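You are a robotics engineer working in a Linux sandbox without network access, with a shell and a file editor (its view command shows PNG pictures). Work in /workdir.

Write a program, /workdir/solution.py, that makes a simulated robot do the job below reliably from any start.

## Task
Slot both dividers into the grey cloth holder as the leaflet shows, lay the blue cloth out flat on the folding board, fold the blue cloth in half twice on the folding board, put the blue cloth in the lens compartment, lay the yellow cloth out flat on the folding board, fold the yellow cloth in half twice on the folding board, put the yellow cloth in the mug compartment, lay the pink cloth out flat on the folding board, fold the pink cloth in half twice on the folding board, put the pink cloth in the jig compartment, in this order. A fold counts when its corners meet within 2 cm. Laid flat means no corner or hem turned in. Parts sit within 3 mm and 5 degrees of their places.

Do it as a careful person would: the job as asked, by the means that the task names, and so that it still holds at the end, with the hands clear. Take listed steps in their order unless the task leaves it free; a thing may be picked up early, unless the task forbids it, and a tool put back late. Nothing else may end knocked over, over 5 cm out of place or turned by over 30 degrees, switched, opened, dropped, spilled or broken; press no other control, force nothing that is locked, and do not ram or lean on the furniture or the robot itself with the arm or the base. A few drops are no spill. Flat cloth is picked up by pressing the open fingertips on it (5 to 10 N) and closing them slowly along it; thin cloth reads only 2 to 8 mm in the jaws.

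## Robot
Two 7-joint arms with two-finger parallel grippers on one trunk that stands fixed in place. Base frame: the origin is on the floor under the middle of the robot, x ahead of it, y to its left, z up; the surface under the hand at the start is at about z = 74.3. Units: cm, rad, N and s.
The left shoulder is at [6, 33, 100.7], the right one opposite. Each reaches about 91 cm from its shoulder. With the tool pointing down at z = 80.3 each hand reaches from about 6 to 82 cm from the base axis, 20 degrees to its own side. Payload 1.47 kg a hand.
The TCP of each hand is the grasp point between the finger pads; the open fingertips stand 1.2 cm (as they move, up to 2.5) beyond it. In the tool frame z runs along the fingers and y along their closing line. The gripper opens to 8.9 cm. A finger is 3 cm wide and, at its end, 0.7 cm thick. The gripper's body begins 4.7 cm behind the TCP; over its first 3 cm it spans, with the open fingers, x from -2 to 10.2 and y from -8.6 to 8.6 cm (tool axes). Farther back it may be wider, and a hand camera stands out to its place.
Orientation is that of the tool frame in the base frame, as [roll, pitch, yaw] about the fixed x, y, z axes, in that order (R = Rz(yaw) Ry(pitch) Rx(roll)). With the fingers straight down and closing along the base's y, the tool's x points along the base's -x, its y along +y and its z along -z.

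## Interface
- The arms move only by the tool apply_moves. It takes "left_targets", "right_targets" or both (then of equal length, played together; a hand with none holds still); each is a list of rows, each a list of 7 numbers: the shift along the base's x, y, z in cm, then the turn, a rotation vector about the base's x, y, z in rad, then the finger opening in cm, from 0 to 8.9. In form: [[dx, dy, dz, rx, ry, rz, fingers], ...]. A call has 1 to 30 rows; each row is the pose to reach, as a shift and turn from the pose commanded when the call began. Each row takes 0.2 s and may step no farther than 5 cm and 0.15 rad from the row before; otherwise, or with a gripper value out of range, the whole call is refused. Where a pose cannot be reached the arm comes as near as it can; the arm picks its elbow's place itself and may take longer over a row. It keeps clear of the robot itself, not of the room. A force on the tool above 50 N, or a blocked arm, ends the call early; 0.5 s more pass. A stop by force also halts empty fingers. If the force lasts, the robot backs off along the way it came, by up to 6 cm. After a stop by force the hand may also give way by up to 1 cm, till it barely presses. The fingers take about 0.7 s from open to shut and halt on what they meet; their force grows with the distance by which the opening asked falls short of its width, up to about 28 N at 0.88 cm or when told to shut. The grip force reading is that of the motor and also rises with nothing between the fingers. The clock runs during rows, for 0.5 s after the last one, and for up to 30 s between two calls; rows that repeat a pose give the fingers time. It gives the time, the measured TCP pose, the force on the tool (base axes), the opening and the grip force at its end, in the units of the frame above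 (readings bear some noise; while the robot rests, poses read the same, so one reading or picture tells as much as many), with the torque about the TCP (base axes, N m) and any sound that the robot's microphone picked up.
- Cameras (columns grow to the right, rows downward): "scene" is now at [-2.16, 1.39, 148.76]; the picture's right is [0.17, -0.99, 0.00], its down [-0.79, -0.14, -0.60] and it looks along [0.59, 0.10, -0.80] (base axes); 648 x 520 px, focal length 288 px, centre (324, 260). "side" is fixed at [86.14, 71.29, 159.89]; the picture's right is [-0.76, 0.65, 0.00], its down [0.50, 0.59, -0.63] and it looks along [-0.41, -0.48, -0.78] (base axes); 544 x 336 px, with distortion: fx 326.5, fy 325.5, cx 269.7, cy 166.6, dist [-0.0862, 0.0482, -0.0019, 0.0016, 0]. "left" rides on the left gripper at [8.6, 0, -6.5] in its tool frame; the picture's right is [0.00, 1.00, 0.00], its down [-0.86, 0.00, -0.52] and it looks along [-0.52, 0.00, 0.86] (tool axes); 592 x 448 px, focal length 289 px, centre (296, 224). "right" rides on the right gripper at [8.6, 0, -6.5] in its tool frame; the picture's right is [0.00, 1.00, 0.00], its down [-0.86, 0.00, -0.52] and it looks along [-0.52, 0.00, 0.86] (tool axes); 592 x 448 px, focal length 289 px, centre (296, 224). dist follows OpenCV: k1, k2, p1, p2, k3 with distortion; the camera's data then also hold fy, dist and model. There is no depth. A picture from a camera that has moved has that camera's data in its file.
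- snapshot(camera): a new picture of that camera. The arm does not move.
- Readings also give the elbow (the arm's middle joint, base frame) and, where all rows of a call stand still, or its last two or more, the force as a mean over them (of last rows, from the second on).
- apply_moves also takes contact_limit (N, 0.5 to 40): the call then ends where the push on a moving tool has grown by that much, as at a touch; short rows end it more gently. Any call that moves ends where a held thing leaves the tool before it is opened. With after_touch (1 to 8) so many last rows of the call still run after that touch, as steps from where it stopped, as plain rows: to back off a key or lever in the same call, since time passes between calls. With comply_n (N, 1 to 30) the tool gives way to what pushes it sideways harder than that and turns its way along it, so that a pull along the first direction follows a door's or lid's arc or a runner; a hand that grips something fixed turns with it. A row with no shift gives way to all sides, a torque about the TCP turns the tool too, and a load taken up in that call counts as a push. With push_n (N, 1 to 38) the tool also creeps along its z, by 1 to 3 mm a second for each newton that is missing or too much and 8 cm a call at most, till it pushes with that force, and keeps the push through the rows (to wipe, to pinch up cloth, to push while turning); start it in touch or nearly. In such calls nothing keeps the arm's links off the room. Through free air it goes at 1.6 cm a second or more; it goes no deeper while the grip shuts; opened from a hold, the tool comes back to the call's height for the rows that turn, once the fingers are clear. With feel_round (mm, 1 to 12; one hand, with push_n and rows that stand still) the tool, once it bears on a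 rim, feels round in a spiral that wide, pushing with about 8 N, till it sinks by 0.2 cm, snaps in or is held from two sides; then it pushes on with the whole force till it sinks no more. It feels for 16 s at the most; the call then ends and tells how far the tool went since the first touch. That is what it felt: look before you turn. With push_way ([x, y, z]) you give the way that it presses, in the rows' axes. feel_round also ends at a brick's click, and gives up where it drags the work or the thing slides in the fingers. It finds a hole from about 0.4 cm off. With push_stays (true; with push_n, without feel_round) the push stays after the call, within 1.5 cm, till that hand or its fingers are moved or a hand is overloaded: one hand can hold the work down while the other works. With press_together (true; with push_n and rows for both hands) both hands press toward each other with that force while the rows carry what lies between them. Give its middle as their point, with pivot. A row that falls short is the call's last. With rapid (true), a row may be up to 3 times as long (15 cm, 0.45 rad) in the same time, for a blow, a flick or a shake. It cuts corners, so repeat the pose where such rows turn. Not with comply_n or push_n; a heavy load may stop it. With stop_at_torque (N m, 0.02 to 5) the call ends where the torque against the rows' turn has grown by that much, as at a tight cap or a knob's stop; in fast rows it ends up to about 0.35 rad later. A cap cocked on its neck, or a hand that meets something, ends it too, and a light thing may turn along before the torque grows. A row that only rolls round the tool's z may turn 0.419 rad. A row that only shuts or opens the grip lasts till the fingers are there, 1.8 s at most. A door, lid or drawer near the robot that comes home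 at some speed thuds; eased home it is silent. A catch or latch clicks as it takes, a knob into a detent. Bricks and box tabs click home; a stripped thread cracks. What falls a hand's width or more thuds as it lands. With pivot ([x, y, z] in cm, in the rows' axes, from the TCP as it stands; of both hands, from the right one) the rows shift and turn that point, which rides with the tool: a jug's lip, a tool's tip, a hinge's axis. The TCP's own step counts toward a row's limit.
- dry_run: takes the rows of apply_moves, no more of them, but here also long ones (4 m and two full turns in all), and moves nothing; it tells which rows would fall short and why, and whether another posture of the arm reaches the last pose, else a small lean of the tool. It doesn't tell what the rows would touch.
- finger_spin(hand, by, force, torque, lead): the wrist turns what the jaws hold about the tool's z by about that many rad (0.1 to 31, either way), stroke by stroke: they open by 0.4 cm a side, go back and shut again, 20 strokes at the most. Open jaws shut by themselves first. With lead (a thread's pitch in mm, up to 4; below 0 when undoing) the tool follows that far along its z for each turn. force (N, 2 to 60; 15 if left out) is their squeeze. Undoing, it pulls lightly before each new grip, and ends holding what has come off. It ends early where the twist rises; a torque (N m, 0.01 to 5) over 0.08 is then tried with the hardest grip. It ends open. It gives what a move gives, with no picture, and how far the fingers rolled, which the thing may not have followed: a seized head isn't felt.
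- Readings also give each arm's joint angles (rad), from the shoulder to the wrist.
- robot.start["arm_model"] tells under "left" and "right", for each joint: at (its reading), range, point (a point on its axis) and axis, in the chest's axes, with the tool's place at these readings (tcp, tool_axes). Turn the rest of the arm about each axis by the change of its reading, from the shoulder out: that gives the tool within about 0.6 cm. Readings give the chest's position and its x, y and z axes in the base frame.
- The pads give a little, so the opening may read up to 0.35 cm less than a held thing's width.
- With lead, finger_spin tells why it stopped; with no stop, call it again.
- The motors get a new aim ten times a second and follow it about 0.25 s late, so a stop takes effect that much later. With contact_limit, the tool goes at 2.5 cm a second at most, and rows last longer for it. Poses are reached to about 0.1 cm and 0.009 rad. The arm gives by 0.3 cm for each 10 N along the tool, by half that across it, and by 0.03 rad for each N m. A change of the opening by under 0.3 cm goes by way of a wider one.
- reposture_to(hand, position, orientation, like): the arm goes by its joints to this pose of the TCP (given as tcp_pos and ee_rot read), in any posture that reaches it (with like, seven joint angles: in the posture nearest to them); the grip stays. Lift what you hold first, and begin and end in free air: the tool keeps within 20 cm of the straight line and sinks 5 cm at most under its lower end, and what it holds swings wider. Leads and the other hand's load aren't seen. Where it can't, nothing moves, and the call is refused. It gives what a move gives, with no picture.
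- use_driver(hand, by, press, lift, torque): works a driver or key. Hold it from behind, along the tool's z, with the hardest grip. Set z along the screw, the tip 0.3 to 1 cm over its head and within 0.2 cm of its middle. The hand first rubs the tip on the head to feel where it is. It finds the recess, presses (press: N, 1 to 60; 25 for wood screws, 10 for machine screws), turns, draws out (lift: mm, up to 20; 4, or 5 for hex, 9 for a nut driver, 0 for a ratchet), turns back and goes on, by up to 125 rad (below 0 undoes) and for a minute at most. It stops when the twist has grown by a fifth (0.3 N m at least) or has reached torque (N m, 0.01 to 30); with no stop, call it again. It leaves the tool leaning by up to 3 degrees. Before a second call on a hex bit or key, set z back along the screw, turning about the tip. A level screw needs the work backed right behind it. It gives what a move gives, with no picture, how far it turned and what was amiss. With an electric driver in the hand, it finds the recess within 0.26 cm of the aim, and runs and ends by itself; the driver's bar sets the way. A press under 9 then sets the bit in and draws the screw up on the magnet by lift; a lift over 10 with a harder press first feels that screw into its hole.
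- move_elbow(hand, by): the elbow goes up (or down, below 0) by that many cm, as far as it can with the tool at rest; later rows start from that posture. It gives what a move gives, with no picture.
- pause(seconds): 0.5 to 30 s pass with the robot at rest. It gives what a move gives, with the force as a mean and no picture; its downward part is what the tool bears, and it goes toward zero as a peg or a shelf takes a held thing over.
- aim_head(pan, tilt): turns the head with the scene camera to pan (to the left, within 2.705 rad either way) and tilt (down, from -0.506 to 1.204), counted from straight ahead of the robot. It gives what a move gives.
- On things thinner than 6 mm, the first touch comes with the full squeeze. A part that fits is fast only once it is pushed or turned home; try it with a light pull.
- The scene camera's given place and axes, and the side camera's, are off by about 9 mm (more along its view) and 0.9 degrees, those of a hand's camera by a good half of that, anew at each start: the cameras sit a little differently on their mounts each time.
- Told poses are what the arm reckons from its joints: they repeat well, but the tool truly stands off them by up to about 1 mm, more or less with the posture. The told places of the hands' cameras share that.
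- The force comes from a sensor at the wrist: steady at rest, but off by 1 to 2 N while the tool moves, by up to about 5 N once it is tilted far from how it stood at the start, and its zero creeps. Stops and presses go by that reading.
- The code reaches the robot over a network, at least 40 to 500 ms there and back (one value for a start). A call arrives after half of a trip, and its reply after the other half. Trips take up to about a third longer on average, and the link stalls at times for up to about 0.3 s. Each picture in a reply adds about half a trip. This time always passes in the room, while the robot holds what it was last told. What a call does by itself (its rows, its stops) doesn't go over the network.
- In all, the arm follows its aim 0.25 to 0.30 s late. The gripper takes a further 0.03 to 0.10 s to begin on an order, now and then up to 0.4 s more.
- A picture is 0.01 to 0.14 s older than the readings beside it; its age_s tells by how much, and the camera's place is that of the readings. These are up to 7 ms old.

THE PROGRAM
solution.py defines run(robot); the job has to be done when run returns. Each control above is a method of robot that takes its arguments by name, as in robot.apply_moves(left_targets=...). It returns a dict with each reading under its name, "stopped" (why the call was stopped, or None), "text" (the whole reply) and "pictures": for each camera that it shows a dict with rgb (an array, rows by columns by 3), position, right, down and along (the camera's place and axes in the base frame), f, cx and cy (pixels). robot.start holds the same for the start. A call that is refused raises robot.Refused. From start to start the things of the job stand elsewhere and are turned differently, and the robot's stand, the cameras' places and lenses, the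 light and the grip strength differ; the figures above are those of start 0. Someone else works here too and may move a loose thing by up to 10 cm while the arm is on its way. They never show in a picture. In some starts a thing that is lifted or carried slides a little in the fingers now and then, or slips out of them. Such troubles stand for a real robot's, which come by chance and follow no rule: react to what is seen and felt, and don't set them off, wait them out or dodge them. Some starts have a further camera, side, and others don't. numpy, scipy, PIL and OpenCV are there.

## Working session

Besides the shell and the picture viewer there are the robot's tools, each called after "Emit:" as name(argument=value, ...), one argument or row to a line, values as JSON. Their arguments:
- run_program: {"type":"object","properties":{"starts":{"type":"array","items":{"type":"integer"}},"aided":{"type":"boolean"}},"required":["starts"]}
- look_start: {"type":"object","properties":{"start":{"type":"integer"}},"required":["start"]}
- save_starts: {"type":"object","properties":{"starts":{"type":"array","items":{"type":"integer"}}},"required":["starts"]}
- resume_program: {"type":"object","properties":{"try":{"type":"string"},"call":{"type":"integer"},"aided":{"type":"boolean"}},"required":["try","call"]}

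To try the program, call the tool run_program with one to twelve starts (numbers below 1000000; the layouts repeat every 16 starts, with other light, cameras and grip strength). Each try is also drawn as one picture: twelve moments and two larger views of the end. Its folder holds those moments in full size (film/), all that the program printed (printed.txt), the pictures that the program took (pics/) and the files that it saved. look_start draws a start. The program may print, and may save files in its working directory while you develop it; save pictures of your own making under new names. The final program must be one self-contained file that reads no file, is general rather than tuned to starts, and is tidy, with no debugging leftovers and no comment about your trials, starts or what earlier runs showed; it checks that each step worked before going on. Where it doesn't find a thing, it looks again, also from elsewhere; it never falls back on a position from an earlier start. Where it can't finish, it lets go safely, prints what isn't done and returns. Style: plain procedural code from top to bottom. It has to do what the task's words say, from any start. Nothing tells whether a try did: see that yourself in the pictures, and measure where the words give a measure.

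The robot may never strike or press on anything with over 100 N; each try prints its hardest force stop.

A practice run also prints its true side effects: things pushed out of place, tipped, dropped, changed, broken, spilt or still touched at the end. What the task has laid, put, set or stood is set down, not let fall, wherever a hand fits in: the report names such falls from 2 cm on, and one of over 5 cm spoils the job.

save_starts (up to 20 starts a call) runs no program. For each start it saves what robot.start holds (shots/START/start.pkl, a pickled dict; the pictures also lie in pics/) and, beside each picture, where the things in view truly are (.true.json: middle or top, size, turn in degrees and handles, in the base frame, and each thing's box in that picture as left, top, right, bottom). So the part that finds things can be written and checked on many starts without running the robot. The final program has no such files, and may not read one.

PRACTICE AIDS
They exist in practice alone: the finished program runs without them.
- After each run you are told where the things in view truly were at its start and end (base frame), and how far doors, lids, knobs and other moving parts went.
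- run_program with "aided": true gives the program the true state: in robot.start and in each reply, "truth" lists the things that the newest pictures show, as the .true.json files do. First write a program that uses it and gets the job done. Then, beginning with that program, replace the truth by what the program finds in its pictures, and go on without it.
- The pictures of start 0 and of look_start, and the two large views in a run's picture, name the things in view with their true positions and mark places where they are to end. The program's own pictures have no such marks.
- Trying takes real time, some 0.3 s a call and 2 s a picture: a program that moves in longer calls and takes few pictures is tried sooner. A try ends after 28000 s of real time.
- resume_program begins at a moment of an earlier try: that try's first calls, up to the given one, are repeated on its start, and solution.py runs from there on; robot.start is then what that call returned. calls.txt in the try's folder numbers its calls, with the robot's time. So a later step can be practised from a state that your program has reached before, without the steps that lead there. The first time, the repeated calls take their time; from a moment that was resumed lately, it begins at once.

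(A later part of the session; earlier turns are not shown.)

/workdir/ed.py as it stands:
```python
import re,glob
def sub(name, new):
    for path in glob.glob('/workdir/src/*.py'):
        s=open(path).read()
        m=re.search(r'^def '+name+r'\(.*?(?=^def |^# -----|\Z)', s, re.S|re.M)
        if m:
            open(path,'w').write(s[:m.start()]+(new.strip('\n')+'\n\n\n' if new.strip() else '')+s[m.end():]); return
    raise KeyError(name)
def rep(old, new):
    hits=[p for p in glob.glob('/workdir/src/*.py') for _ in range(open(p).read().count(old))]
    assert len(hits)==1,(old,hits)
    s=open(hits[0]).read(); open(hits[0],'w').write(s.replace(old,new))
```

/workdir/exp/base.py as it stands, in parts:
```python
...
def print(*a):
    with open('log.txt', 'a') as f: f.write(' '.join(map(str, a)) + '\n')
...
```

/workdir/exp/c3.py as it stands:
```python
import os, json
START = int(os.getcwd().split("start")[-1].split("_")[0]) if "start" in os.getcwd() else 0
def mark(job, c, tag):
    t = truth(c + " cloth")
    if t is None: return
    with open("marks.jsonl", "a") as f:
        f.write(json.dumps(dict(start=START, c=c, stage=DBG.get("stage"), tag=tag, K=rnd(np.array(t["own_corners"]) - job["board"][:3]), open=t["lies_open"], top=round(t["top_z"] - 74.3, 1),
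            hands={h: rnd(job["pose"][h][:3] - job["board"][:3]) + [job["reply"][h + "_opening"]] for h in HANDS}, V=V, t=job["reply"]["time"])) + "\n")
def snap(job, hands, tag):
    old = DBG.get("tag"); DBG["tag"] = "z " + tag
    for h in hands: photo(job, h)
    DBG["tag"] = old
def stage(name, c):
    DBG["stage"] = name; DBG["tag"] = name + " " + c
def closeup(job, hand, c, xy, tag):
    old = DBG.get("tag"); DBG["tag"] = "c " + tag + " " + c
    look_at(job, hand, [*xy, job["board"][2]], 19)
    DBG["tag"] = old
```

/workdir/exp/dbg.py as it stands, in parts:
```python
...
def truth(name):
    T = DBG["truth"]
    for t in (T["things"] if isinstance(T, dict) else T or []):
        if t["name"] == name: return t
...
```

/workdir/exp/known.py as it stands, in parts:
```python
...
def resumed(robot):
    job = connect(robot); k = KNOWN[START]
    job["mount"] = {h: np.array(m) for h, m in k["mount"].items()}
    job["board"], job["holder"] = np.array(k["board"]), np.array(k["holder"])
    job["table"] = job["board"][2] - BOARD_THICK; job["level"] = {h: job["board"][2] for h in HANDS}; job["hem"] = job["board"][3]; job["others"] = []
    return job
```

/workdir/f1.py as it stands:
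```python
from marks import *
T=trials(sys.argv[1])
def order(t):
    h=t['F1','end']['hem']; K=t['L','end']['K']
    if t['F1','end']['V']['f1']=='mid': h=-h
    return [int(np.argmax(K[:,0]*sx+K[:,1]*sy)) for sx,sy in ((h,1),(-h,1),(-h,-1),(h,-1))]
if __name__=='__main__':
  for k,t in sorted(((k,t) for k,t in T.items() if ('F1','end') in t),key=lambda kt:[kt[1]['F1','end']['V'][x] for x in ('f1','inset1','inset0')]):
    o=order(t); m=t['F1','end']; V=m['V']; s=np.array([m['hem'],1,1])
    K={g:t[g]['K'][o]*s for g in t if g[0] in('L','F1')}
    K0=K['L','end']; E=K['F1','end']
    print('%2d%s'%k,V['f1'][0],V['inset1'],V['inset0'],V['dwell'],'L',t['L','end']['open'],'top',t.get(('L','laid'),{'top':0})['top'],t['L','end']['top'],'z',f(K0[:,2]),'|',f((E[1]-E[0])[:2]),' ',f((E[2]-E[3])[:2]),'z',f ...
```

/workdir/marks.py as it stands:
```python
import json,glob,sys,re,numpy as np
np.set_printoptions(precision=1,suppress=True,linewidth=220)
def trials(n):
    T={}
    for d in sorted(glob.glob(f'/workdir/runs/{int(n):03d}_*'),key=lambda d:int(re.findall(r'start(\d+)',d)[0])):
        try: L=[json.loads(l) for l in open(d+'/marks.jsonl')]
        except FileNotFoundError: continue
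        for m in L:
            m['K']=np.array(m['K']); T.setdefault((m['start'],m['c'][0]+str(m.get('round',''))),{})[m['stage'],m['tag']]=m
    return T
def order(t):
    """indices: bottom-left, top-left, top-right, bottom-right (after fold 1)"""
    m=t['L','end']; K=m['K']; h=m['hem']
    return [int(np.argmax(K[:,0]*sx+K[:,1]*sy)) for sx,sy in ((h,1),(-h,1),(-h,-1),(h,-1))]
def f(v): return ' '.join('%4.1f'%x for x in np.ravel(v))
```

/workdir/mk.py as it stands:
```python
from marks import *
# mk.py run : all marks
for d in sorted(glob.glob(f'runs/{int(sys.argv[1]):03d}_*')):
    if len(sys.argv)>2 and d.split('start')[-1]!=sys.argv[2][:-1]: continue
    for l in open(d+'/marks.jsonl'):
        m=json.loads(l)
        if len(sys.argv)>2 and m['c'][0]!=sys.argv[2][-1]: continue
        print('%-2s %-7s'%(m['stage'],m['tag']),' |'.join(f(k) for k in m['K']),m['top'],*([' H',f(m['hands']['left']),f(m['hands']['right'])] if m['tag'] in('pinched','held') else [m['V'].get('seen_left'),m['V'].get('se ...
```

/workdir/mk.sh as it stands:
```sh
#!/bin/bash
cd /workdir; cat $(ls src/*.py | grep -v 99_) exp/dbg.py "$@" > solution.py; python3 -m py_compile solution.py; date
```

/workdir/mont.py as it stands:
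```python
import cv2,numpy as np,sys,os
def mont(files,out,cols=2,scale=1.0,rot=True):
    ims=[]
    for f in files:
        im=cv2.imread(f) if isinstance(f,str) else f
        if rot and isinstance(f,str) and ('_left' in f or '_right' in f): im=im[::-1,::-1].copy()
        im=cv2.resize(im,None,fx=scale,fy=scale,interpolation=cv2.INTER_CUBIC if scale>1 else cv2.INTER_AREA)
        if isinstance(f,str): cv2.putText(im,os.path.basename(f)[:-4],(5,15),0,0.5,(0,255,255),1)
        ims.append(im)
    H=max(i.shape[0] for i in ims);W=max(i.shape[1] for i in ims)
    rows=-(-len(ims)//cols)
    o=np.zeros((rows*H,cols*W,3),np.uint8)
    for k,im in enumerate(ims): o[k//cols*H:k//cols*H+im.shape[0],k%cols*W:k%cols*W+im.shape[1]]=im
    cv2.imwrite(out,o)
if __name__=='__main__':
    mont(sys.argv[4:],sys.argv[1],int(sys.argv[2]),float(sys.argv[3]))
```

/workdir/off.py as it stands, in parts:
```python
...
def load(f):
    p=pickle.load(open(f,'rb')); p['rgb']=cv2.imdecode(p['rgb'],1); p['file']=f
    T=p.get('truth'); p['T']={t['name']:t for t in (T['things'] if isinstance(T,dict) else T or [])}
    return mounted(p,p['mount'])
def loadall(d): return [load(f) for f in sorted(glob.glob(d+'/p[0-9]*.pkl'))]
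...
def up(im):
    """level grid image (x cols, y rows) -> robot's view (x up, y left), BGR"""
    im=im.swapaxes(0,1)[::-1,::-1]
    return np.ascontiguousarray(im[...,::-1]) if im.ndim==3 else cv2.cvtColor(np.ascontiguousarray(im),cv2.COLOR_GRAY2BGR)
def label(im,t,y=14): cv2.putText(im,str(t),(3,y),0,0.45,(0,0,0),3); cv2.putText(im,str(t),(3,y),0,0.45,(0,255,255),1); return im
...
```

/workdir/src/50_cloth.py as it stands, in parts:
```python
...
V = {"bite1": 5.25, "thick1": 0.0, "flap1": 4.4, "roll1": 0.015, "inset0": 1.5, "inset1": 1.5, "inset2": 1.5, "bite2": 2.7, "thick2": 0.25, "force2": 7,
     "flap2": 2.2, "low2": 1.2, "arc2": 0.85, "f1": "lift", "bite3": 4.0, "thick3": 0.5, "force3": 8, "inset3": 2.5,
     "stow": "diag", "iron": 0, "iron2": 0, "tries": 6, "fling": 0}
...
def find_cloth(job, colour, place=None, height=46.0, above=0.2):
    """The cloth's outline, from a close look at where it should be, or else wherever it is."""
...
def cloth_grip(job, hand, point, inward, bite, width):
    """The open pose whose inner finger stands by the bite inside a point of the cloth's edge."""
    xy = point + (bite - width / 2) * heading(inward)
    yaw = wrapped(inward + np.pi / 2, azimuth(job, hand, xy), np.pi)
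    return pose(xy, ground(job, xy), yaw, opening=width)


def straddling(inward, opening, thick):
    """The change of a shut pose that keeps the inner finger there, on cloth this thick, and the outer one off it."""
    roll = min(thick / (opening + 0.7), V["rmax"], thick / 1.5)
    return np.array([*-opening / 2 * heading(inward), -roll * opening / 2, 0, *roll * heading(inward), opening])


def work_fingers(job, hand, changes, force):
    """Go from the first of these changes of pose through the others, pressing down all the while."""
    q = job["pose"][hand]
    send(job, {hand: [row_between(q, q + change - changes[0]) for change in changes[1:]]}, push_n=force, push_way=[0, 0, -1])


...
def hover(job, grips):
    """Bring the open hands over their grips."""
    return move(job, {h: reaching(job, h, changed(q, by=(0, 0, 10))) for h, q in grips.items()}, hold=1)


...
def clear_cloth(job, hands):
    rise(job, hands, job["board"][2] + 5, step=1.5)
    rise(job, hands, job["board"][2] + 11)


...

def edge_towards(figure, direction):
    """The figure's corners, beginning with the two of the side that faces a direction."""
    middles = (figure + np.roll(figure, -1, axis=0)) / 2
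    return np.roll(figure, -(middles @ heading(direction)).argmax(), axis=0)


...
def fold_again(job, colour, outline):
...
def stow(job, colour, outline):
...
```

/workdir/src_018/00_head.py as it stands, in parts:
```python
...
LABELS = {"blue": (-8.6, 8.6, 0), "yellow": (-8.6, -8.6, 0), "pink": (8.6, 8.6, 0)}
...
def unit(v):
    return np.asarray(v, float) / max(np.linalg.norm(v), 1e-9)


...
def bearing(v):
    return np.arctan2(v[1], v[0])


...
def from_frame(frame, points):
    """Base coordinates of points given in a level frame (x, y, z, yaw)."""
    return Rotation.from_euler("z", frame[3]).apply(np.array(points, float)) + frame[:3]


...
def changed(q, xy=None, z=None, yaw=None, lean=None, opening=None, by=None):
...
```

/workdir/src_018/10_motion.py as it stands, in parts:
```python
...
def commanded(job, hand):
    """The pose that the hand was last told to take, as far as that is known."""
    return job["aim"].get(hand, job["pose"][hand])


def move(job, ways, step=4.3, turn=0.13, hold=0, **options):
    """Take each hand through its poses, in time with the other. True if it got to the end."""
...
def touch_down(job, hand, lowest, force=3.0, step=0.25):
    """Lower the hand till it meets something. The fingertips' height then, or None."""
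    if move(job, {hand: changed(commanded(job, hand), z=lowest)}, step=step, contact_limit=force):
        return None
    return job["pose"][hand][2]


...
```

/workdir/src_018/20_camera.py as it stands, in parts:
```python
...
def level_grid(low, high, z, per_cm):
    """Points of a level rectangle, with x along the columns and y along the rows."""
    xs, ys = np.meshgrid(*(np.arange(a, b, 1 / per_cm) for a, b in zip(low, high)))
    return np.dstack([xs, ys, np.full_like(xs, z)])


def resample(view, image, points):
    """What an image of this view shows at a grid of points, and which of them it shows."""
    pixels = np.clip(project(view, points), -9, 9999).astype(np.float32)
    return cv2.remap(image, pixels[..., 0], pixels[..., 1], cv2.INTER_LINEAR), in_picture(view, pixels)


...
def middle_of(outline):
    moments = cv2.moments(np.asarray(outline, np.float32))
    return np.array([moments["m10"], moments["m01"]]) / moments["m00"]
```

View /workdir/view/a.png

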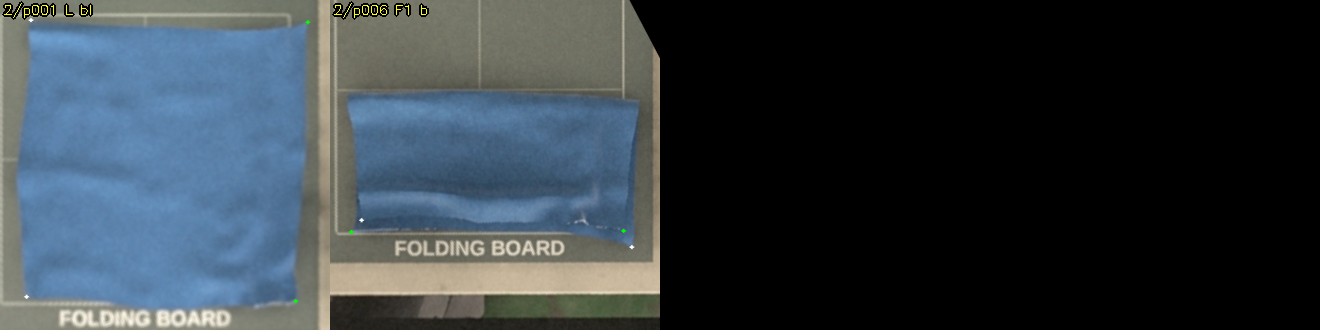

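```bash
cd /workdir && python3 f1.py 18 | cut -c1-150
```

```text
 7p h 3.5 1.5 9 L 0.99 top 1.6 1.6 z  0.5  0.1  0.3  0.1 |  0.6 -0.3    1.9  0.4 z  0.5  1.8  1.1  0.1 t 1.9  0.1  0.2
 9y h 3.5 1.5 9 L 0.99 top 1.1 1.0 z  0.7  0.1  0.1  0.1 |  0.5 -0.3    2.0  0.7 z  0.4  1.6  1.3  0.1 t 1.6 -1.1 -3.4
 1y h 3.5 4.5 3 L 0.96 top 1.6 1.6 z  0.1  1.6  1.1  0.1 |  1.7 -0.7    1.6  0.2 z  0.1  0.7  0.1  0.1 t 2.0 -0.2  1.0
 1p h 3.5 4.5 1 L 0.97 top 1.5 1.3 z  0.1  0.1  0.3  0.1 | -3.8 -2.0    2.1  0.9 z -0.2  2.1  0.5  0.1 t 2.1 -5.3  0.0
 4p h 3.5 4.5 9 L 1.0 top 1.7 1.3 z  1.3  0.1  0.1  0.2 | -0.7 -0.1    2.1  1.2 z  0.7  2.6  0.7  0.2 t 2.6 -2.5  1.9
 5y h 3.5 4.5 9 L 0.97 top 1.3 1.1 z  0.1  0.2  0.7  0.4 |  0.7 -0.7    1.3  0.7 z  0.1  1.7  1.2  0.1 t 1.7 -0.2 -0.2
 6p h 3.5 4.5 9 L 0.85 top 1.4 2.7 z  0.5  0.1  0.1  0.2 |  3.6 -3.1    0.2 -1.8 z  0.2  0.8  0.6  0.1 t 1.7  1.9  0.1
 7y h 3.5 4.5 1 L 0.97 top 1.3 1.4 z  0.2  0.1  0.1  0.3 |  0.3 -0.2    2.3  1.7 z  0.1  1.9  0.7  0.1 t 1.9 -1.4  1.4
11b h 3.5 4.5 9 L 0.98 top 1.3 1.2 z  0.2  0.2  0.2  0.2 |  0.1 -0.7   -3.2  0.2 z  0.2  0.3  2.0  0.6 t 1.9 -0.1 -3.5
 2b h 5.0 1.5 3 L 1.0 top 1.2 1.2 z  0.1  0.1  1.2  0.5 |  0.9 -0.8    0.5  0.9 z  0.1  0.6  0.1  0.4 t 1.5  0.9 -4.2
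 6b h 5.0 1.5 1 L 1.0 top 1.2 0.9 z  0.1  0.6  0.2  0.1 |  1.5  0.3    1.4  2.1 z  0.1  0.8  1.2  0.1 t 1.5  1.0  0.4
10p h 5.0 1.5 3 L 0.97 top 1.4 1.3 z  0.1  0.1  0.1  0.5 | -0.2 -2.0    2.9  1.1 z  0.1  2.6  0.7  0.5 t 2.6 -0.6  2.8
 0b h 5.0 4.5 3 L 0.98 top 1.4 1.4 z  0.1  0.1  0.1  0.5 |  0.3 -0.7   -1.3  1.2 z  0.1  1.3  1.9  0.4 t 1.9 -0.5 -2.4
 2y h 5.0 4.5 3 L 0.98 top 1.3 1.0 z  0.3  0.1  0.3  0.1 | -0.3  0.2    2.0  1.1 z  0.2  1.6  0.1  0.1 t 1.7 -0.8  1.1
 2p h 5.0 4.5 1 L 0.99 top 1.3 1.4 z  0.1  0.1  0.2  0.2 | -0.4 -0.7    1.5  0.6 z  0.1  3.1  0.8  0.1 t 3.1 -3.3  1.0
 3b h 5.0 4.5 1 L 0.99 top 1.9 1.1 z  0.1  0.1  0.1  1.1 |  0.3 -0.5   -0.6  0.6 z  0.1  1.3  0.7  0.9 t 1.4 -0.3 -0.7
 5b h 5.0 4.5 3 L 0.98 top 1.3 1.3 z  0.2  0.1  0.1  0.5 |  1.5 -0.6   -3.5  3.3 z  0.1  0.1  1.3  0.5 t 2.1 -1.1 -4.9
 8p h 5.0 4.5 9 L 0.79 top 2.5 2.5 z  0.3  0.1  0.1  0.1 | -25.8 -0.2   -21.3  5.2 z  0.3  0.1  0.1  0.1 t 2.5 
 4b m 3.5 1.5 9 L 0.98 top 1.2 1.2 z  0.8  0.6  0.2  0.4 |  0.5  2.6   -0.1  1.7 z  0.1  0.5  0.4  0.1 t 1.5 
 4y m 3.5 1.5 1 L 0.99 top 1.3 0.9 z  0.1  0.1  0.9  0.1 |  0.8 -2.3   -1.8 -1.4 z  0.6  0.9  0.6  1.1 t 1.5 
 7b m 3.5 1.5 3 L 0.98 top 1.4 1.4 z  0.1  1.1  0.3  0.1 | -1.0  2.4    0.9  1.3 z  1.1  1.2  1.1  0.5 t 2.2 
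 5p m 3.5 4.5 3 L 0.95 top 1.3 1.3 z  0.1  0.1  0.1  0.2 | -0.5 -3.8    0.8 -1.5 z  0.6  0.4  0.1  0.1 t 2.1 
 9p m 3.5 4.5 3 L 0.97 top 1.4 1.3 z  0.7  0.1  0.4  0.1 |  1.6  0.8    2.3  1.6 z  0.1  0.1  0.1  1.1 t 2.5 
10y m 3.5 4.5 1 L 0.98 top 1.4 1.1 z  0.3  0.2  0.1  0.2 |  1.2 -1.4   -2.0 -2.5 z  1.0  1.3  0.1  0.1 t 1.6 
11p m 3.5 4.5 1 L 0.98 top 1.5 1.4 z  0.2  0.5  0.2  0.2 | -1.0 -1.4    0.6 -0.4 z  0.7  0.5  0.8  0.3 t 1.9 
 1b m 5.0 1.5 3 L 1.0 top 1.7 1.0 z  1.0  0.1  0.1  0.3 |  1.7 -2.1   -0.3 -1.5 z  0.1  0.1  0.4  0.6 t 2.4 
 8b m 5.0 1.5 3 L 0.99 top 1.1 1.1 z  0.1  0.1  0.2  0.1 | -1.1  1.7    0.7  3.2 z  1.1  0.3  0.1  0.9 t 2.2 
 9b m 5.0 1.5 1 L 0.98 top 1.4 0.9 z  0.1  0.1  0.9  0.5 | -1.0  1.6   -0.2  5.0 z  1.0  0.2  1.3  0.1 t 2.5 
 6y m 5.0 4.5 9 L 0.98 top 1.3 1.0 z  0.2  0.2  0.1  0.2 |  0.7 -1.6   -1.2 -0.9 z  0.7  1.0  0.1  1.1 t 1.5 
 8y m 5.0 4.5 1 L 0.87 top 2.0 2.3 z  0.3  0.7  0.2  1.7 |  1.2  3.4    1.5 -6.9 z  0.2  0.3  0.1  0.5 t 2.0 
10b m 5.0 4.5 1 L 0.98 top 1.3 1.3 z  0.2  0.1  1.0  0.1 |  1.1  1.6    2.2  3.2 z  0.1  0.1  0.9  0.7 t 2.7 
11y m 5.0 4.5 3 L 0.98 top 1.3 1.0 z  0.3  0.2  0.2  0.2 |  0.8 -1.7   -1.9 -1.1 z  0.7  1.1  0.2  0.9 t 2.1 
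```

```bash
cd /workdir && python3 - <<'E'
from ed import *
rep('V["rmax"]','0.22')
rep('def edge_towards(','''def draw_up(job, hand, outer, inner, middle, thick, force=4):
    """Pin the corner that sticks out under one finger while the other draws the layers behind it up to it."""
    way, gap = unit(outer - inner), np.linalg.norm(outer - inner)
    diagonal = unit(middle - outer)
    face = outer + 1.7 * diagonal + way * (0.7 * abs(diagonal @ way) + 0.15)
    inward = bearing(-way)
    changes = [changed(straddling(inward, w, thick), by=-w * way) for w in np.linspace(gap + 2.3, 2.3, 5)]
    grip = changed(cloth_grip(job, hand, face, inward, gap + 2.3, gap + 2.3), lean=changes[0][4:6])
    hover(job, {hand: grip})
    move(job, {hand: changed(commanded(job, hand), z=grip[2] + 3)})
    touch_down(job, hand, grip[2] - 1.0, force=2, step=0.4)
    work_fingers(job, hand, changes[:1] * 4 + changes + changes[-1:] * 2, force)
    clear_cloth(job, [hand])


def edge_towards(''')
E
cat >> exp/c3.py <<'E'
def corners(c): return np.array(truth(c + " cloth")["own_corners"])[:, :2]
E
cat > exp/e13.py <<'E'
def run(robot):
    job = resumed(robot); b = job["board"]; c = "blue"
    stage("F1", c); o = find_cloth(job, c, b[:2] - [5, 0], 38, 0.5); mark(job, c, "end")
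    for _ in range(2):
        K = corners(c); closeup(job, "right", c, K[0], "F1")
        draw_up(job, "right", K[0], K[3], K[0] + [1, 1], 0.13); mark(job, c, "drawn")
    closeup(job, "right", c, K[0], "F1")
    o = find_cloth(job, c, b[:2] - [5, 0], 38, 0.5); mark(job, c, "end")
    stage("F2", c); fold_again(job, c, o)
    o = find_cloth(job, c, middle_of(o) + [0, 6.5], 30, 0.8); mark(job, c, "end")
    stage("S", c); stow(job, c, o)
    o = find_cloth(job, c, from_frame(job["holder"], LABELS[c])[:2], 30, 0.8); mark(job, c, "end")
E
cat > all.py <<'E'
from off import *
# all.py dir cols scale [tagregex]
ims=[label(np.ascontiguousarray(np.clip(255*(p['rgb'][...,::-1]/255.)**0.8,0,255).astype(np.uint8)),f"{p['id']} {p['tag']}") for d in glob.glob('runs/'+sys.argv[1]+'*') for p in loadall(d) if p['camera']!='scene' and re.search(sys.argv[4] if len(sys.argv)>4 else '',p['tag'] or '')]
mont(ims,'view/a.png',int(sys.argv[2]),float(sys.argv[3]))
E
./mk.sh exp/c3.py exp/known.py exp/e13.py; tail -2 runs/020_start2/calls.txt | cut -c1-100
```

```text
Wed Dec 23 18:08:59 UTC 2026
114 238.3 s apply_moves
115 238.4 s snapshot
```

Emit:
resume_program(
  try="020_start2",
  call=112,
  aided=true,
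)

```text
start 2: the program ran to its end; ended at 336 s after 56 calls; force stops 0; side effects: none; picture: runs/021_start2/film.png
truly, at the start (base frame, cm): green divider middle [59.0, -21.5, 76.6], turned -90.0 degrees; orange divider middle [63.0, -21.5, 76.6], turned -90.0 degrees; blue cloth middle [33.3, 11.3, 75.5], its own corners [[40.1, 2.5, 77.0], [45.5, 19.4, 74.2], [25.6, 20.7, 74.1], [27.1, 0.8, 74.3]], 44% lying open; folding board top [40.0, -21.5, 74.3], turned 90.0 degrees; lens compartment top [33.9, -49.9, 74.4], turned 90.0 degrees; yellow cloth middle [44.8, 8.5, 75.5], its own corners [[39.1, -0.5, 74.1], [48.6, -0.4, 74.1], [50.0, 15.8, 74.1], [39.6, 14.1, 74.1]], 31% lying open; mug compartment top [33.9, -67.1, 74.4], turned 90.0 degrees; pink cloth middle [63.1, 11.5, 74.2], its own corners [[75.2, -3.1, 74.1], [77.8, 22.6, 74.2], [51.7, 25.6, 74.1], [49.7, 0.0, 76.1]], 100% lying open; jig compartment top [51.1, -49.9, 74.4], turned 90.0 degrees; leaflet middle [75.1, -25.8, 87.3], turned -92.0 degrees
truly, at the end (base frame, cm): green divider middle [59.0, -21.5, 76.6], turned -90.0 degrees; orange divider middle [63.0, -21.5, 76.6], turned -90.0 degrees; blue cloth middle [34.1, -50.2, 75.4], its own corners [[27.9, -44.7, 77.7], [29.7, -44.3, 75.5], [31.7, -44.7, 74.7], [30.3, -44.1, 75.4]], 23% lying open; folding board top [40.0, -21.5, 74.3], turned 90.0 degrees; lens compartment top [33.9, -49.9, 74.4], turned 90.0 degrees; yellow cloth middle [44.7, 8.0, 75.4], its own corners [[44.3, -1.5, 74.1], [48.8, -0.4, 74.1], [50.1, 16.1, 74.1], [38.2, 12.1, 74.2]], 32% lying open; mug compartment top [33.9, -67.1, 74.4], turned 90.0 degrees; pink cloth middle [63.1, 11.5, 74.1], its own corners [[75.2, -3.1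, 74.1], [77.8, 22.6, 74.2], [51.7, 25.6, 74.1], [49.9, 0.0, 76.2]], 100% lying open; jig compartment top [51.1, -49.9, 74.4], turned 90.0 degrees
```

```bash
cd /workdir && python3 mk.py 21 && grep '!!' runs/021*/log.txt | cut -c1-300; python3 all.py 021 5 0.54
```

```text
F1 end     -14.4 -14.0  0.1 |-12.8 11.4  1.1 |-11.9 10.7  0.3 |-12.7 -12.9  1.1 1.6
F1 drawn   -15.0 -14.3  0.1 |-12.9 10.8  1.1 |-12.0 10.1  0.3 |-13.9 -13.9  1.5 1.5
F1 drawn   -16.1 -14.5  0.1 |-12.8 10.5  1.1 |-12.0  9.8  0.3 |-14.9 -14.2  1.5 1.5
F1 end     -16.1 -14.5  0.1 |-12.8 10.5  1.1 |-12.0  9.8  0.3 |-14.9 -14.2  1.5 1.5
F2 pinched -15.6 -12.3  0.1 |-12.9 10.3  1.1 |-12.1  9.5  0.3 |-14.7 -12.2  2.5 2.5  H -3.1 36.0 30.0  8.9 -14.1 -12.1  0.2  0.8
F2 servo   -13.7  3.8  5.4 |-12.9 10.3  1.1 |-12.0  9.7  0.3 |-12.8  4.3  7.7 7.7 None [-13.34, 10.54]
F2 held    -13.5  8.1  1.3 |-13.1 10.9  0.6 |-11.8 10.5  0.3 |-12.8  8.6  3.5 3.7  H -3.1 36.0 30.0  8.9 -12.1  8.3  1.1  0.8
F2 opened  -14.0 10.0  1.9 |-12.9 11.3  0.7 |-11.7 10.8  0.4 |-12.1 11.6  1.5 3.7
F2 end     -14.0 10.0  1.9 |-12.9 11.3  0.7 |-11.7 10.8  0.4 |-12.1 11.6  1.5 3.7
S  pinched -11.7  8.6  2.5 |-10.9  8.8  1.2 |-10.1  9.2  0.2 |-9.8  9.6  0.7 3.5  H -3.1 36.0 30.0  8.9 -10.8  8.7  0.4  0.4
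S  held    -9.5 -25.1  3.9 |-8.9 -24.7  2.4 |-8.3 -23.7  0.7 |-7.9 -23.8  2.0 4.8  H -3.1 36.0 30.0  8.9 -8.9 -24.6  1.6  0.3
S  end     -12.1 -23.2  3.4 |-10.3 -22.8  1.2 |-8.3 -23.2  0.4 |-9.7 -22.6  1.1 4.8
  #3 [closeup>look_at] t=238.5 | r [23.68, -39.16, 86.37, -0.23, 0.26, -0.03] F=[0.1, -0.1, 0.7] o=8.88 g=0.0 !! right hand out of reach, approached as far as the arm can: row 8 (row 8: joint 2, 4 at its end (1 is at the shoulder); short by 3.0 cm and 0.052 rad)
  #11 [closeup>look_at] t=250.8 | r [23.73, -34.51, 83.82, -0.6, 0.17, -0.01] F=[0.0, 0.2, 0.0] o=5.99 g=0.0 !! right hand out of reach, approached as far as the arm can: row 4 (row 4: joint 2, 4 at its end (1 is at the shoulder); short by 1.1 cm and 0.105 rad)
  #19 [closeup>look_at] t=263.4 | r [23.66, -34.78, 83.88, -0.74, 0.17, -0.01] F=[-0.3, 0.0, 0.3] o=5.96 g=0.0 !! right hand out of reach, approached as far as the arm can: row 5 (row 5: joint 2, 4 at its end (1 is at the shoulder); short by 1.0 cm and 0.122 rad)
```

View /workdir/view/a.png

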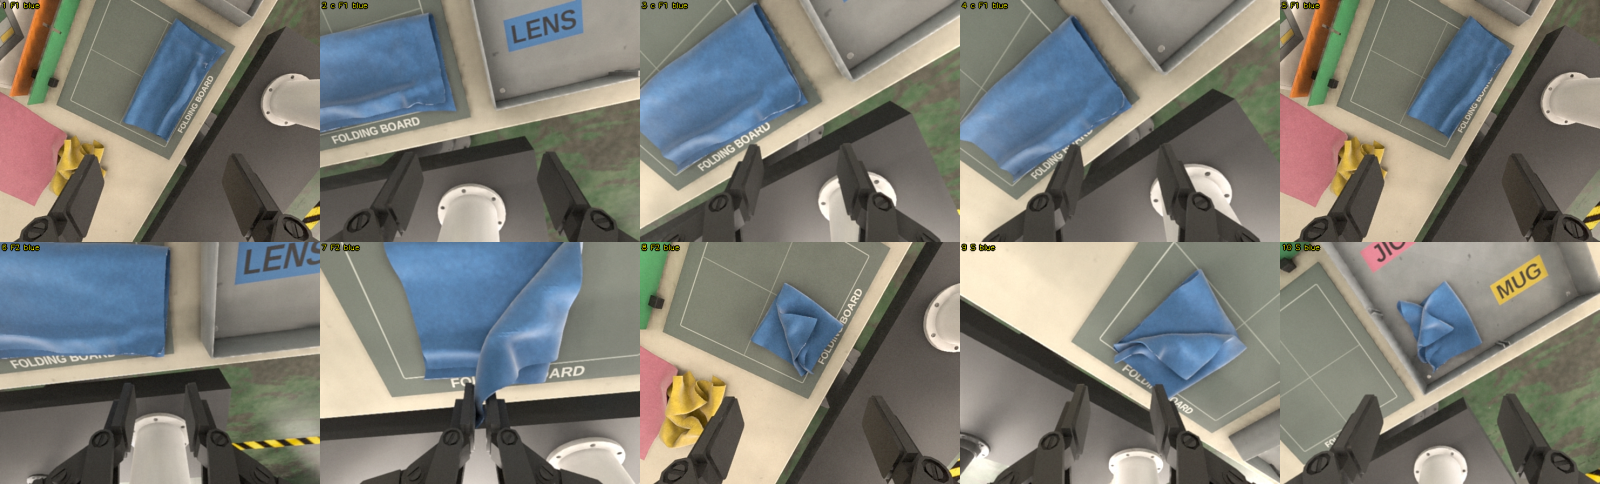

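```bash
cd /workdir
cat > f2.py <<'E'
from marks import *
import f1
T=trials(sys.argv[1])
print('id bite| C-D before(flipped) | held C,D rel hand | end C,D rel hand | A,B move')
for k,t in T.items():
    if ('F2','held') not in t: continue
    o=f1.order(t); h=t['F1','end']['hem']; V=t['F2','end']['V']
    K0=t['F1','end']['K']; 
    s=np.array([np.sign(K0[:,0].mean()-t['F2','pinched']['hands']['right'][0]),1,1])
    L=[i for i in o if K0[i,1]>0]; R=[i for i in o if K0[i,1]<0]
    q=np.array(t['F2','held']['hands']['right'][:3])*[1,1,0]; p=np.array(t['F2','pinched']['hands']['right'][:3])*[1,1,0]
    H=t['F2','held']['K']; E=t['F2','end']['K']; O=t['F2','opened']['K']
    if (E[R,1]-q[1]).min()<-1 : continue
    print('%2d%s'%k,V['bite2'],'|',f(((K0[R]-p)*s*[1,-1,1])),'|',f((H[R]-q)*s),'|',f((O[R]-q)*s),'|',f((E[R]-q)*s),'|',f(((E[L]-K0[L])*s)[:,:2]))
E
python3 f2.py 18
```

```text
id bite| C-D before(flipped) | held C,D rel hand | end C,D rel hand | A,B move
 0b 3.0 |  4.5  1.7  1.9  5.8  2.9  0.4 |  3.6  1.7  3.1  5.2  0.8  2.6 |  4.6  2.4  0.4  5.8  1.1  1.6 |  4.8  2.1  0.4  5.8  0.9  1.6 |  0.2  0.8  0.4  0.8
 1y 4.0 |  5.9  3.9  0.1  4.3  4.1  0.1 |  5.0 -0.7  3.0  3.0 -1.9  1.7 |  5.7  4.8  3.7  3.3  3.4  2.8 |  5.7  4.8  3.5  4.1  3.8  2.6 |  0.9  1.5 -0.1  2.5
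 1p 3.0 |  5.8  2.4  0.5  3.7  3.3  0.1 |  6.0  0.7  2.6  2.6 -2.0  1.3 |  6.1  1.5  1.6  3.5 -0.6  3.2 |  6.0  1.8  1.5  4.1  1.5  3.0 | -0.2  0.9 -0.3  1.4
 2y 3.0 |  5.1  2.5  0.1  3.1  3.6  0.1 |  4.8  2.3  2.5  3.4 -0.7  0.7 |  4.8  4.0  0.5  3.2  1.0  2.6 |  4.8  3.8  0.6  3.1  2.8  2.3 |  0.0 -0.1  0.2 -0.1
 2p 3.0 |  4.7  3.0  0.8  3.2  3.6  0.1 |  5.1 -0.8  3.9  3.4 -1.3  1.4 |  5.6  3.1  2.3  3.4  1.3  2.5 |  5.6  3.0  2.1  3.4  2.9  2.1 |  0.0  0.7  1.9  2.0
 4b 4.0 |  6.1  2.6  0.4  6.2  4.3  0.1 |  5.1 -0.8  2.9  3.2 -2.4  1.8 |  5.8  3.1  1.1  4.7  3.2  2.0 |  6.0  2.9  1.0  5.5  3.2  1.7 | -0.1  0.5 -0.3  0.6
 4y 3.0 |  4.0  4.0  0.6  5.8  2.6  1.1 |  3.5  0.2  1.2  3.2  1.5  2.3 |  3.8  0.4  2.2  3.5  2.3  0.3 |  3.2  5.2  0.3  3.6  2.2  0.3 |  0.6 -0.1  0.4 -0.3
 4p 4.0 |  5.3  3.4  0.7  3.2  4.6  0.2 |  4.6  0.7  4.2  3.1 -0.4  2.0 |  3.5  6.1  1.4  2.3  1.5  3.3 |  3.9  5.8  1.6  2.6  4.5  1.8 |  0.1  0.9  0.4  1.2
 5b 3.0 |  3.3 -0.7  1.3  6.8  2.6  0.5 |  4.3  1.2  0.7  3.6 -3.3  3.8 |  3.8  1.7  0.6  4.1  0.8  4.6 |  3.9  2.0  0.5  4.4  2.6  3.9 | -0.7  0.6 -0.5  0.9
 5y 4.0 |  5.6  0.3  1.2  4.3  1.0  0.1 |  4.7  2.8  3.2  3.4 -2.3  1.0 |  5.2  3.9  0.3  3.9  2.2  2.4 |  5.5  3.6  0.2  4.3  2.9  1.2 |  0.0 -3.3  0.2 -3.3
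 5p 4.0 |  5.8  3.7  0.1  5.0  2.2  0.1 |  4.9 -2.1  3.3  3.7 -1.7  2.6 |  5.5  3.0  2.6  4.5  1.0  1.7 |  5.5  2.8  2.5  4.5  0.8  1.7 |  0.4 -0.2  0.2 -0.1
 6b 4.0 |  5.7  1.2  1.2  4.3  3.2  0.1 |  4.7  1.0  3.0  3.9 -0.4  1.1 |  4.9  3.0  1.4  3.4  1.3  2.4 |  5.4  2.2  1.6  3.3  2.4  2.2 | -0.1 -0.2 -0.2  0.1
 6p 4.0 |  5.6  4.4  0.6  5.4  2.6  0.1 |  4.1 -2.2  3.2  4.4 -1.6  1.9 |  5.4  5.6  1.4  5.3  1.9  1.9 |  5.5  7.8  1.6  5.8  4.5  1.4 | -0.1  2.8  0.0  3.1
 7b 4.0 |  6.1  2.0  1.1  5.2  3.3  0.5 |  4.8 -1.5  2.9  4.4 -1.2  1.1 |  5.3  3.9  1.2  4.3  2.4  2.6 |  5.7  3.6  0.8  4.6  3.2  1.8 |  0.1 -0.2  0.1 -0.3
 7y 3.0 |  5.4  2.5  0.7  3.1  4.2  0.1 |  4.5  2.7  2.9  2.6 -0.7  0.6 |  4.4  4.1  1.2  2.5 -0.3  2.6 |  4.6  4.0  1.1  2.6  3.9  1.9 | -0.3  0.1 -0.1  0.4
 7p 4.0 |  4.8  4.1  1.1  2.9  4.5  0.1 |  5.5  0.4  3.8  3.2 -1.1  1.6 |  5.5  4.4  1.9  3.5  2.2  2.6 |  5.6  4.2  1.8  3.7  3.4  2.1 |  0.1  0.1  0.4  0.3
 9y 4.0 |  5.2  3.9  1.3  3.2  4.6  0.1 |  2.0  3.6  1.8  2.4  0.1  2.4 |  1.8  4.1  0.9  1.9  1.2  2.2 |  2.4  4.2  0.7  1.9  1.7  2.0 | -0.4  0.3 -0.5  0.3
10p 4.0 |  5.2  3.5  0.7  2.3  4.6  0.5 |  4.6  0.8  4.0  2.5 -0.9  0.6 |  5.1  4.5  1.6  2.3  2.6  2.5 |  5.0  4.4  1.5  3.0  3.8  2.1 |  0.3  0.1  1.2  1.0
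11b 3.0 |  2.7  1.8  2.0  5.9  2.0  0.6 |  2.2  1.0  2.8  5.8 -1.1  1.4 |  2.3  2.8  0.2  5.6  2.4  2.7 |  2.5  3.0  0.2  5.9  2.8  1.8 |  0.1  0.2  0.1  0.4
11p 3.0 |  5.3  3.2  0.8  4.7  2.8  0.3 |  2.7 -2.0  3.7  2.7 -2.3  2.0 |  3.9  4.3  3.3  3.7  1.3  3.8 |  4.6  4.4  1.8  4.8  2.0  3.0 |  0.2 -0.4  0.6 -0.6
```

```bash
cd /workdir
ls shots/13/pics shots/2/pics shots/5/pics | head -40; python3 - <<'E'
from off import *
ims=[]
for s in (13,29,45,2,18,5,21,0):
    f=glob.glob(f'shots/{s}/pics/*side.png')
    if f: ims.append(label(cv2.resize(cv2.imread(f[0]),None,fx=1.4,fy=1.4),s))
mont(ims[:1]+ims[-1:],'view/a.png',2,1)
S=pickle.load(open('shots/13/start.pkl','rb'))
print({k:np.round(v,2).tolist() for k,v in S['arm_model']['right'].items()})
E
```

```text
shots/13/pics:
000_left.json
000_left.png
000_left.true.json
000_right.json
000_right.png
000_right.true.json
000_scene.json
000_scene.png
000_scene.true.json
000_side.json
000_side.png
000_side.true.json

shots/2/pics:
000_left.json
000_left.png
000_left.true.json
000_right.json
000_right.png
000_right.true.json
000_scene.json
000_scene.png
000_scene.true.json
000_side.json
000_side.png
000_side.true.json

shots/5/pics:
000_left.json
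000_left.png
000_left.true.json
000_right.json
000_right.png
000_right.true.json
000_scene.json
000_scene.png
000_scene.true.json
000_side.json
000_side.pngTraceback (most recent call last):
  File "<stdin>", line 8, in <module>
    return _wrapfunc(a, 'round', decimals=decimals, out=out)
    return _wrapit(obj, method, *args, **kwds)
    result = getattr(arr, method)(*args, **kwds)
numpy._core._exceptions._UFuncOutputCastingError: Cannot cast ufunc 'multiply' output from dtype('float64') to dtype('bool') with casting rule 'same_kind'
```

View /workdir/view/a.png

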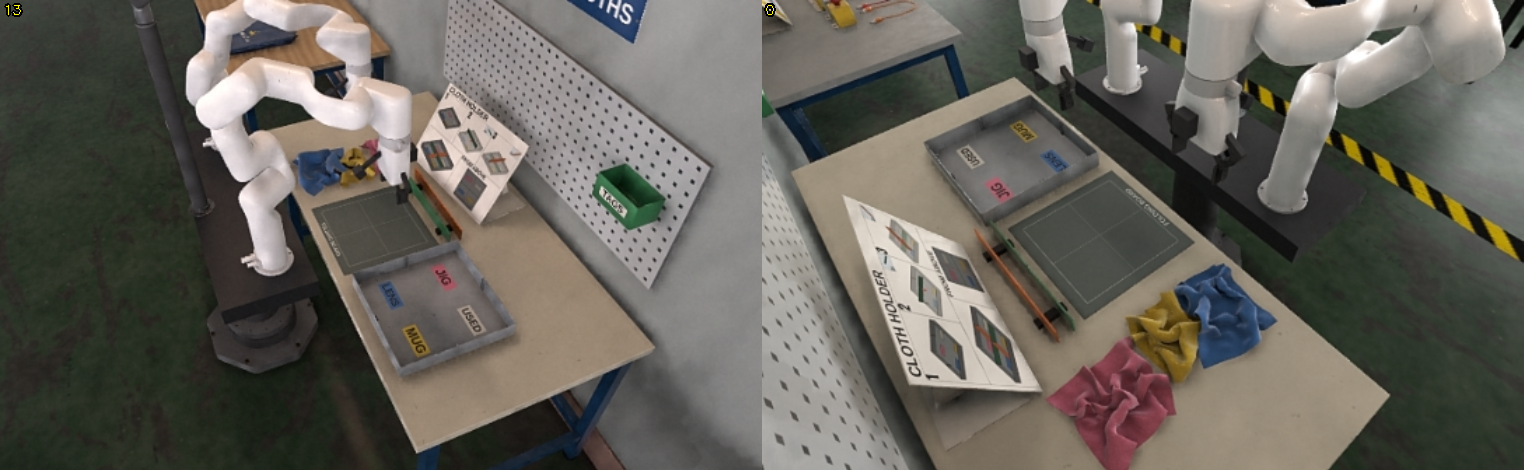

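```bash
cd /workdir && python3 - <<'E'
from off import *
P=loadall('runs/021_start2')
ims=[]
for i in (0,1,5,6,7):
    p=P[i]; k=14
    g=level_grid((5,-40),(28,-15),74.0,k); im=up(resample(p,p['rgb'],g)[0]); im=np.clip(255*(im/255.)**0.6,0,255).astype(np.uint8)
    for x in range(6,28,2):
        v=im.shape[0]-1-(x-5)*k; cv2.line(im,(0,v),(25,v),(0,255,255),1); cv2.putText(im,str(x),(27,v+4),0,0.35,(0,255,255),1)
    ims.append(label(im,str(np.round(p['eye']))))
mont(ims,'view/a.png',5,1)
S=pickle.load(open('shots/13/start.pkl','rb'))
print(S['arm_model']['right'])
E
```

```text
{'at': [-0.97669, -0.35256, 0.29287, 1.98234, 0.10105, 1.49732, 2.43404], 'range': [[-3.05433, 3.05433], [-2.02458, 2.05949], [-3.05433, 3.05433], [-0.05236, 3.15905], [-3.05433, 3.05433], [-1.65806, 3.10669], [-3.05433, 3.05433]], 'point': [[6.0, -33.0, 0.0], [6.0, -33.0, 0.0], [0.34, -24.62, 27.5], [4.23, -27.68, 29.23], [31.11, -49.67, 34.44], [31.11, -49.67, 34.44], [36.89, -54.61, 24.75]], 'axis': [[0.0, 0.0, 1.0], [0.8287, 0.5598, 0.0], [-0.1933, 0.2862, 0.9385], [0.6417, 0.7605, -0.0997], [0.7576, -0.6487, -0.0725], [0.6505, 0.7595, 0.0009], [0.0012, 0.0001, -1.0]], 'slides': [False, False, False, False, False, False, False], 'tcp': [36.91, -54.61, 9.77], 'tool_axes': [[-1.0, 0.0006, -0.0012], [0.0006, 1.0, 0.0001], [0.0012, 0.0001, -1.0]]}
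```

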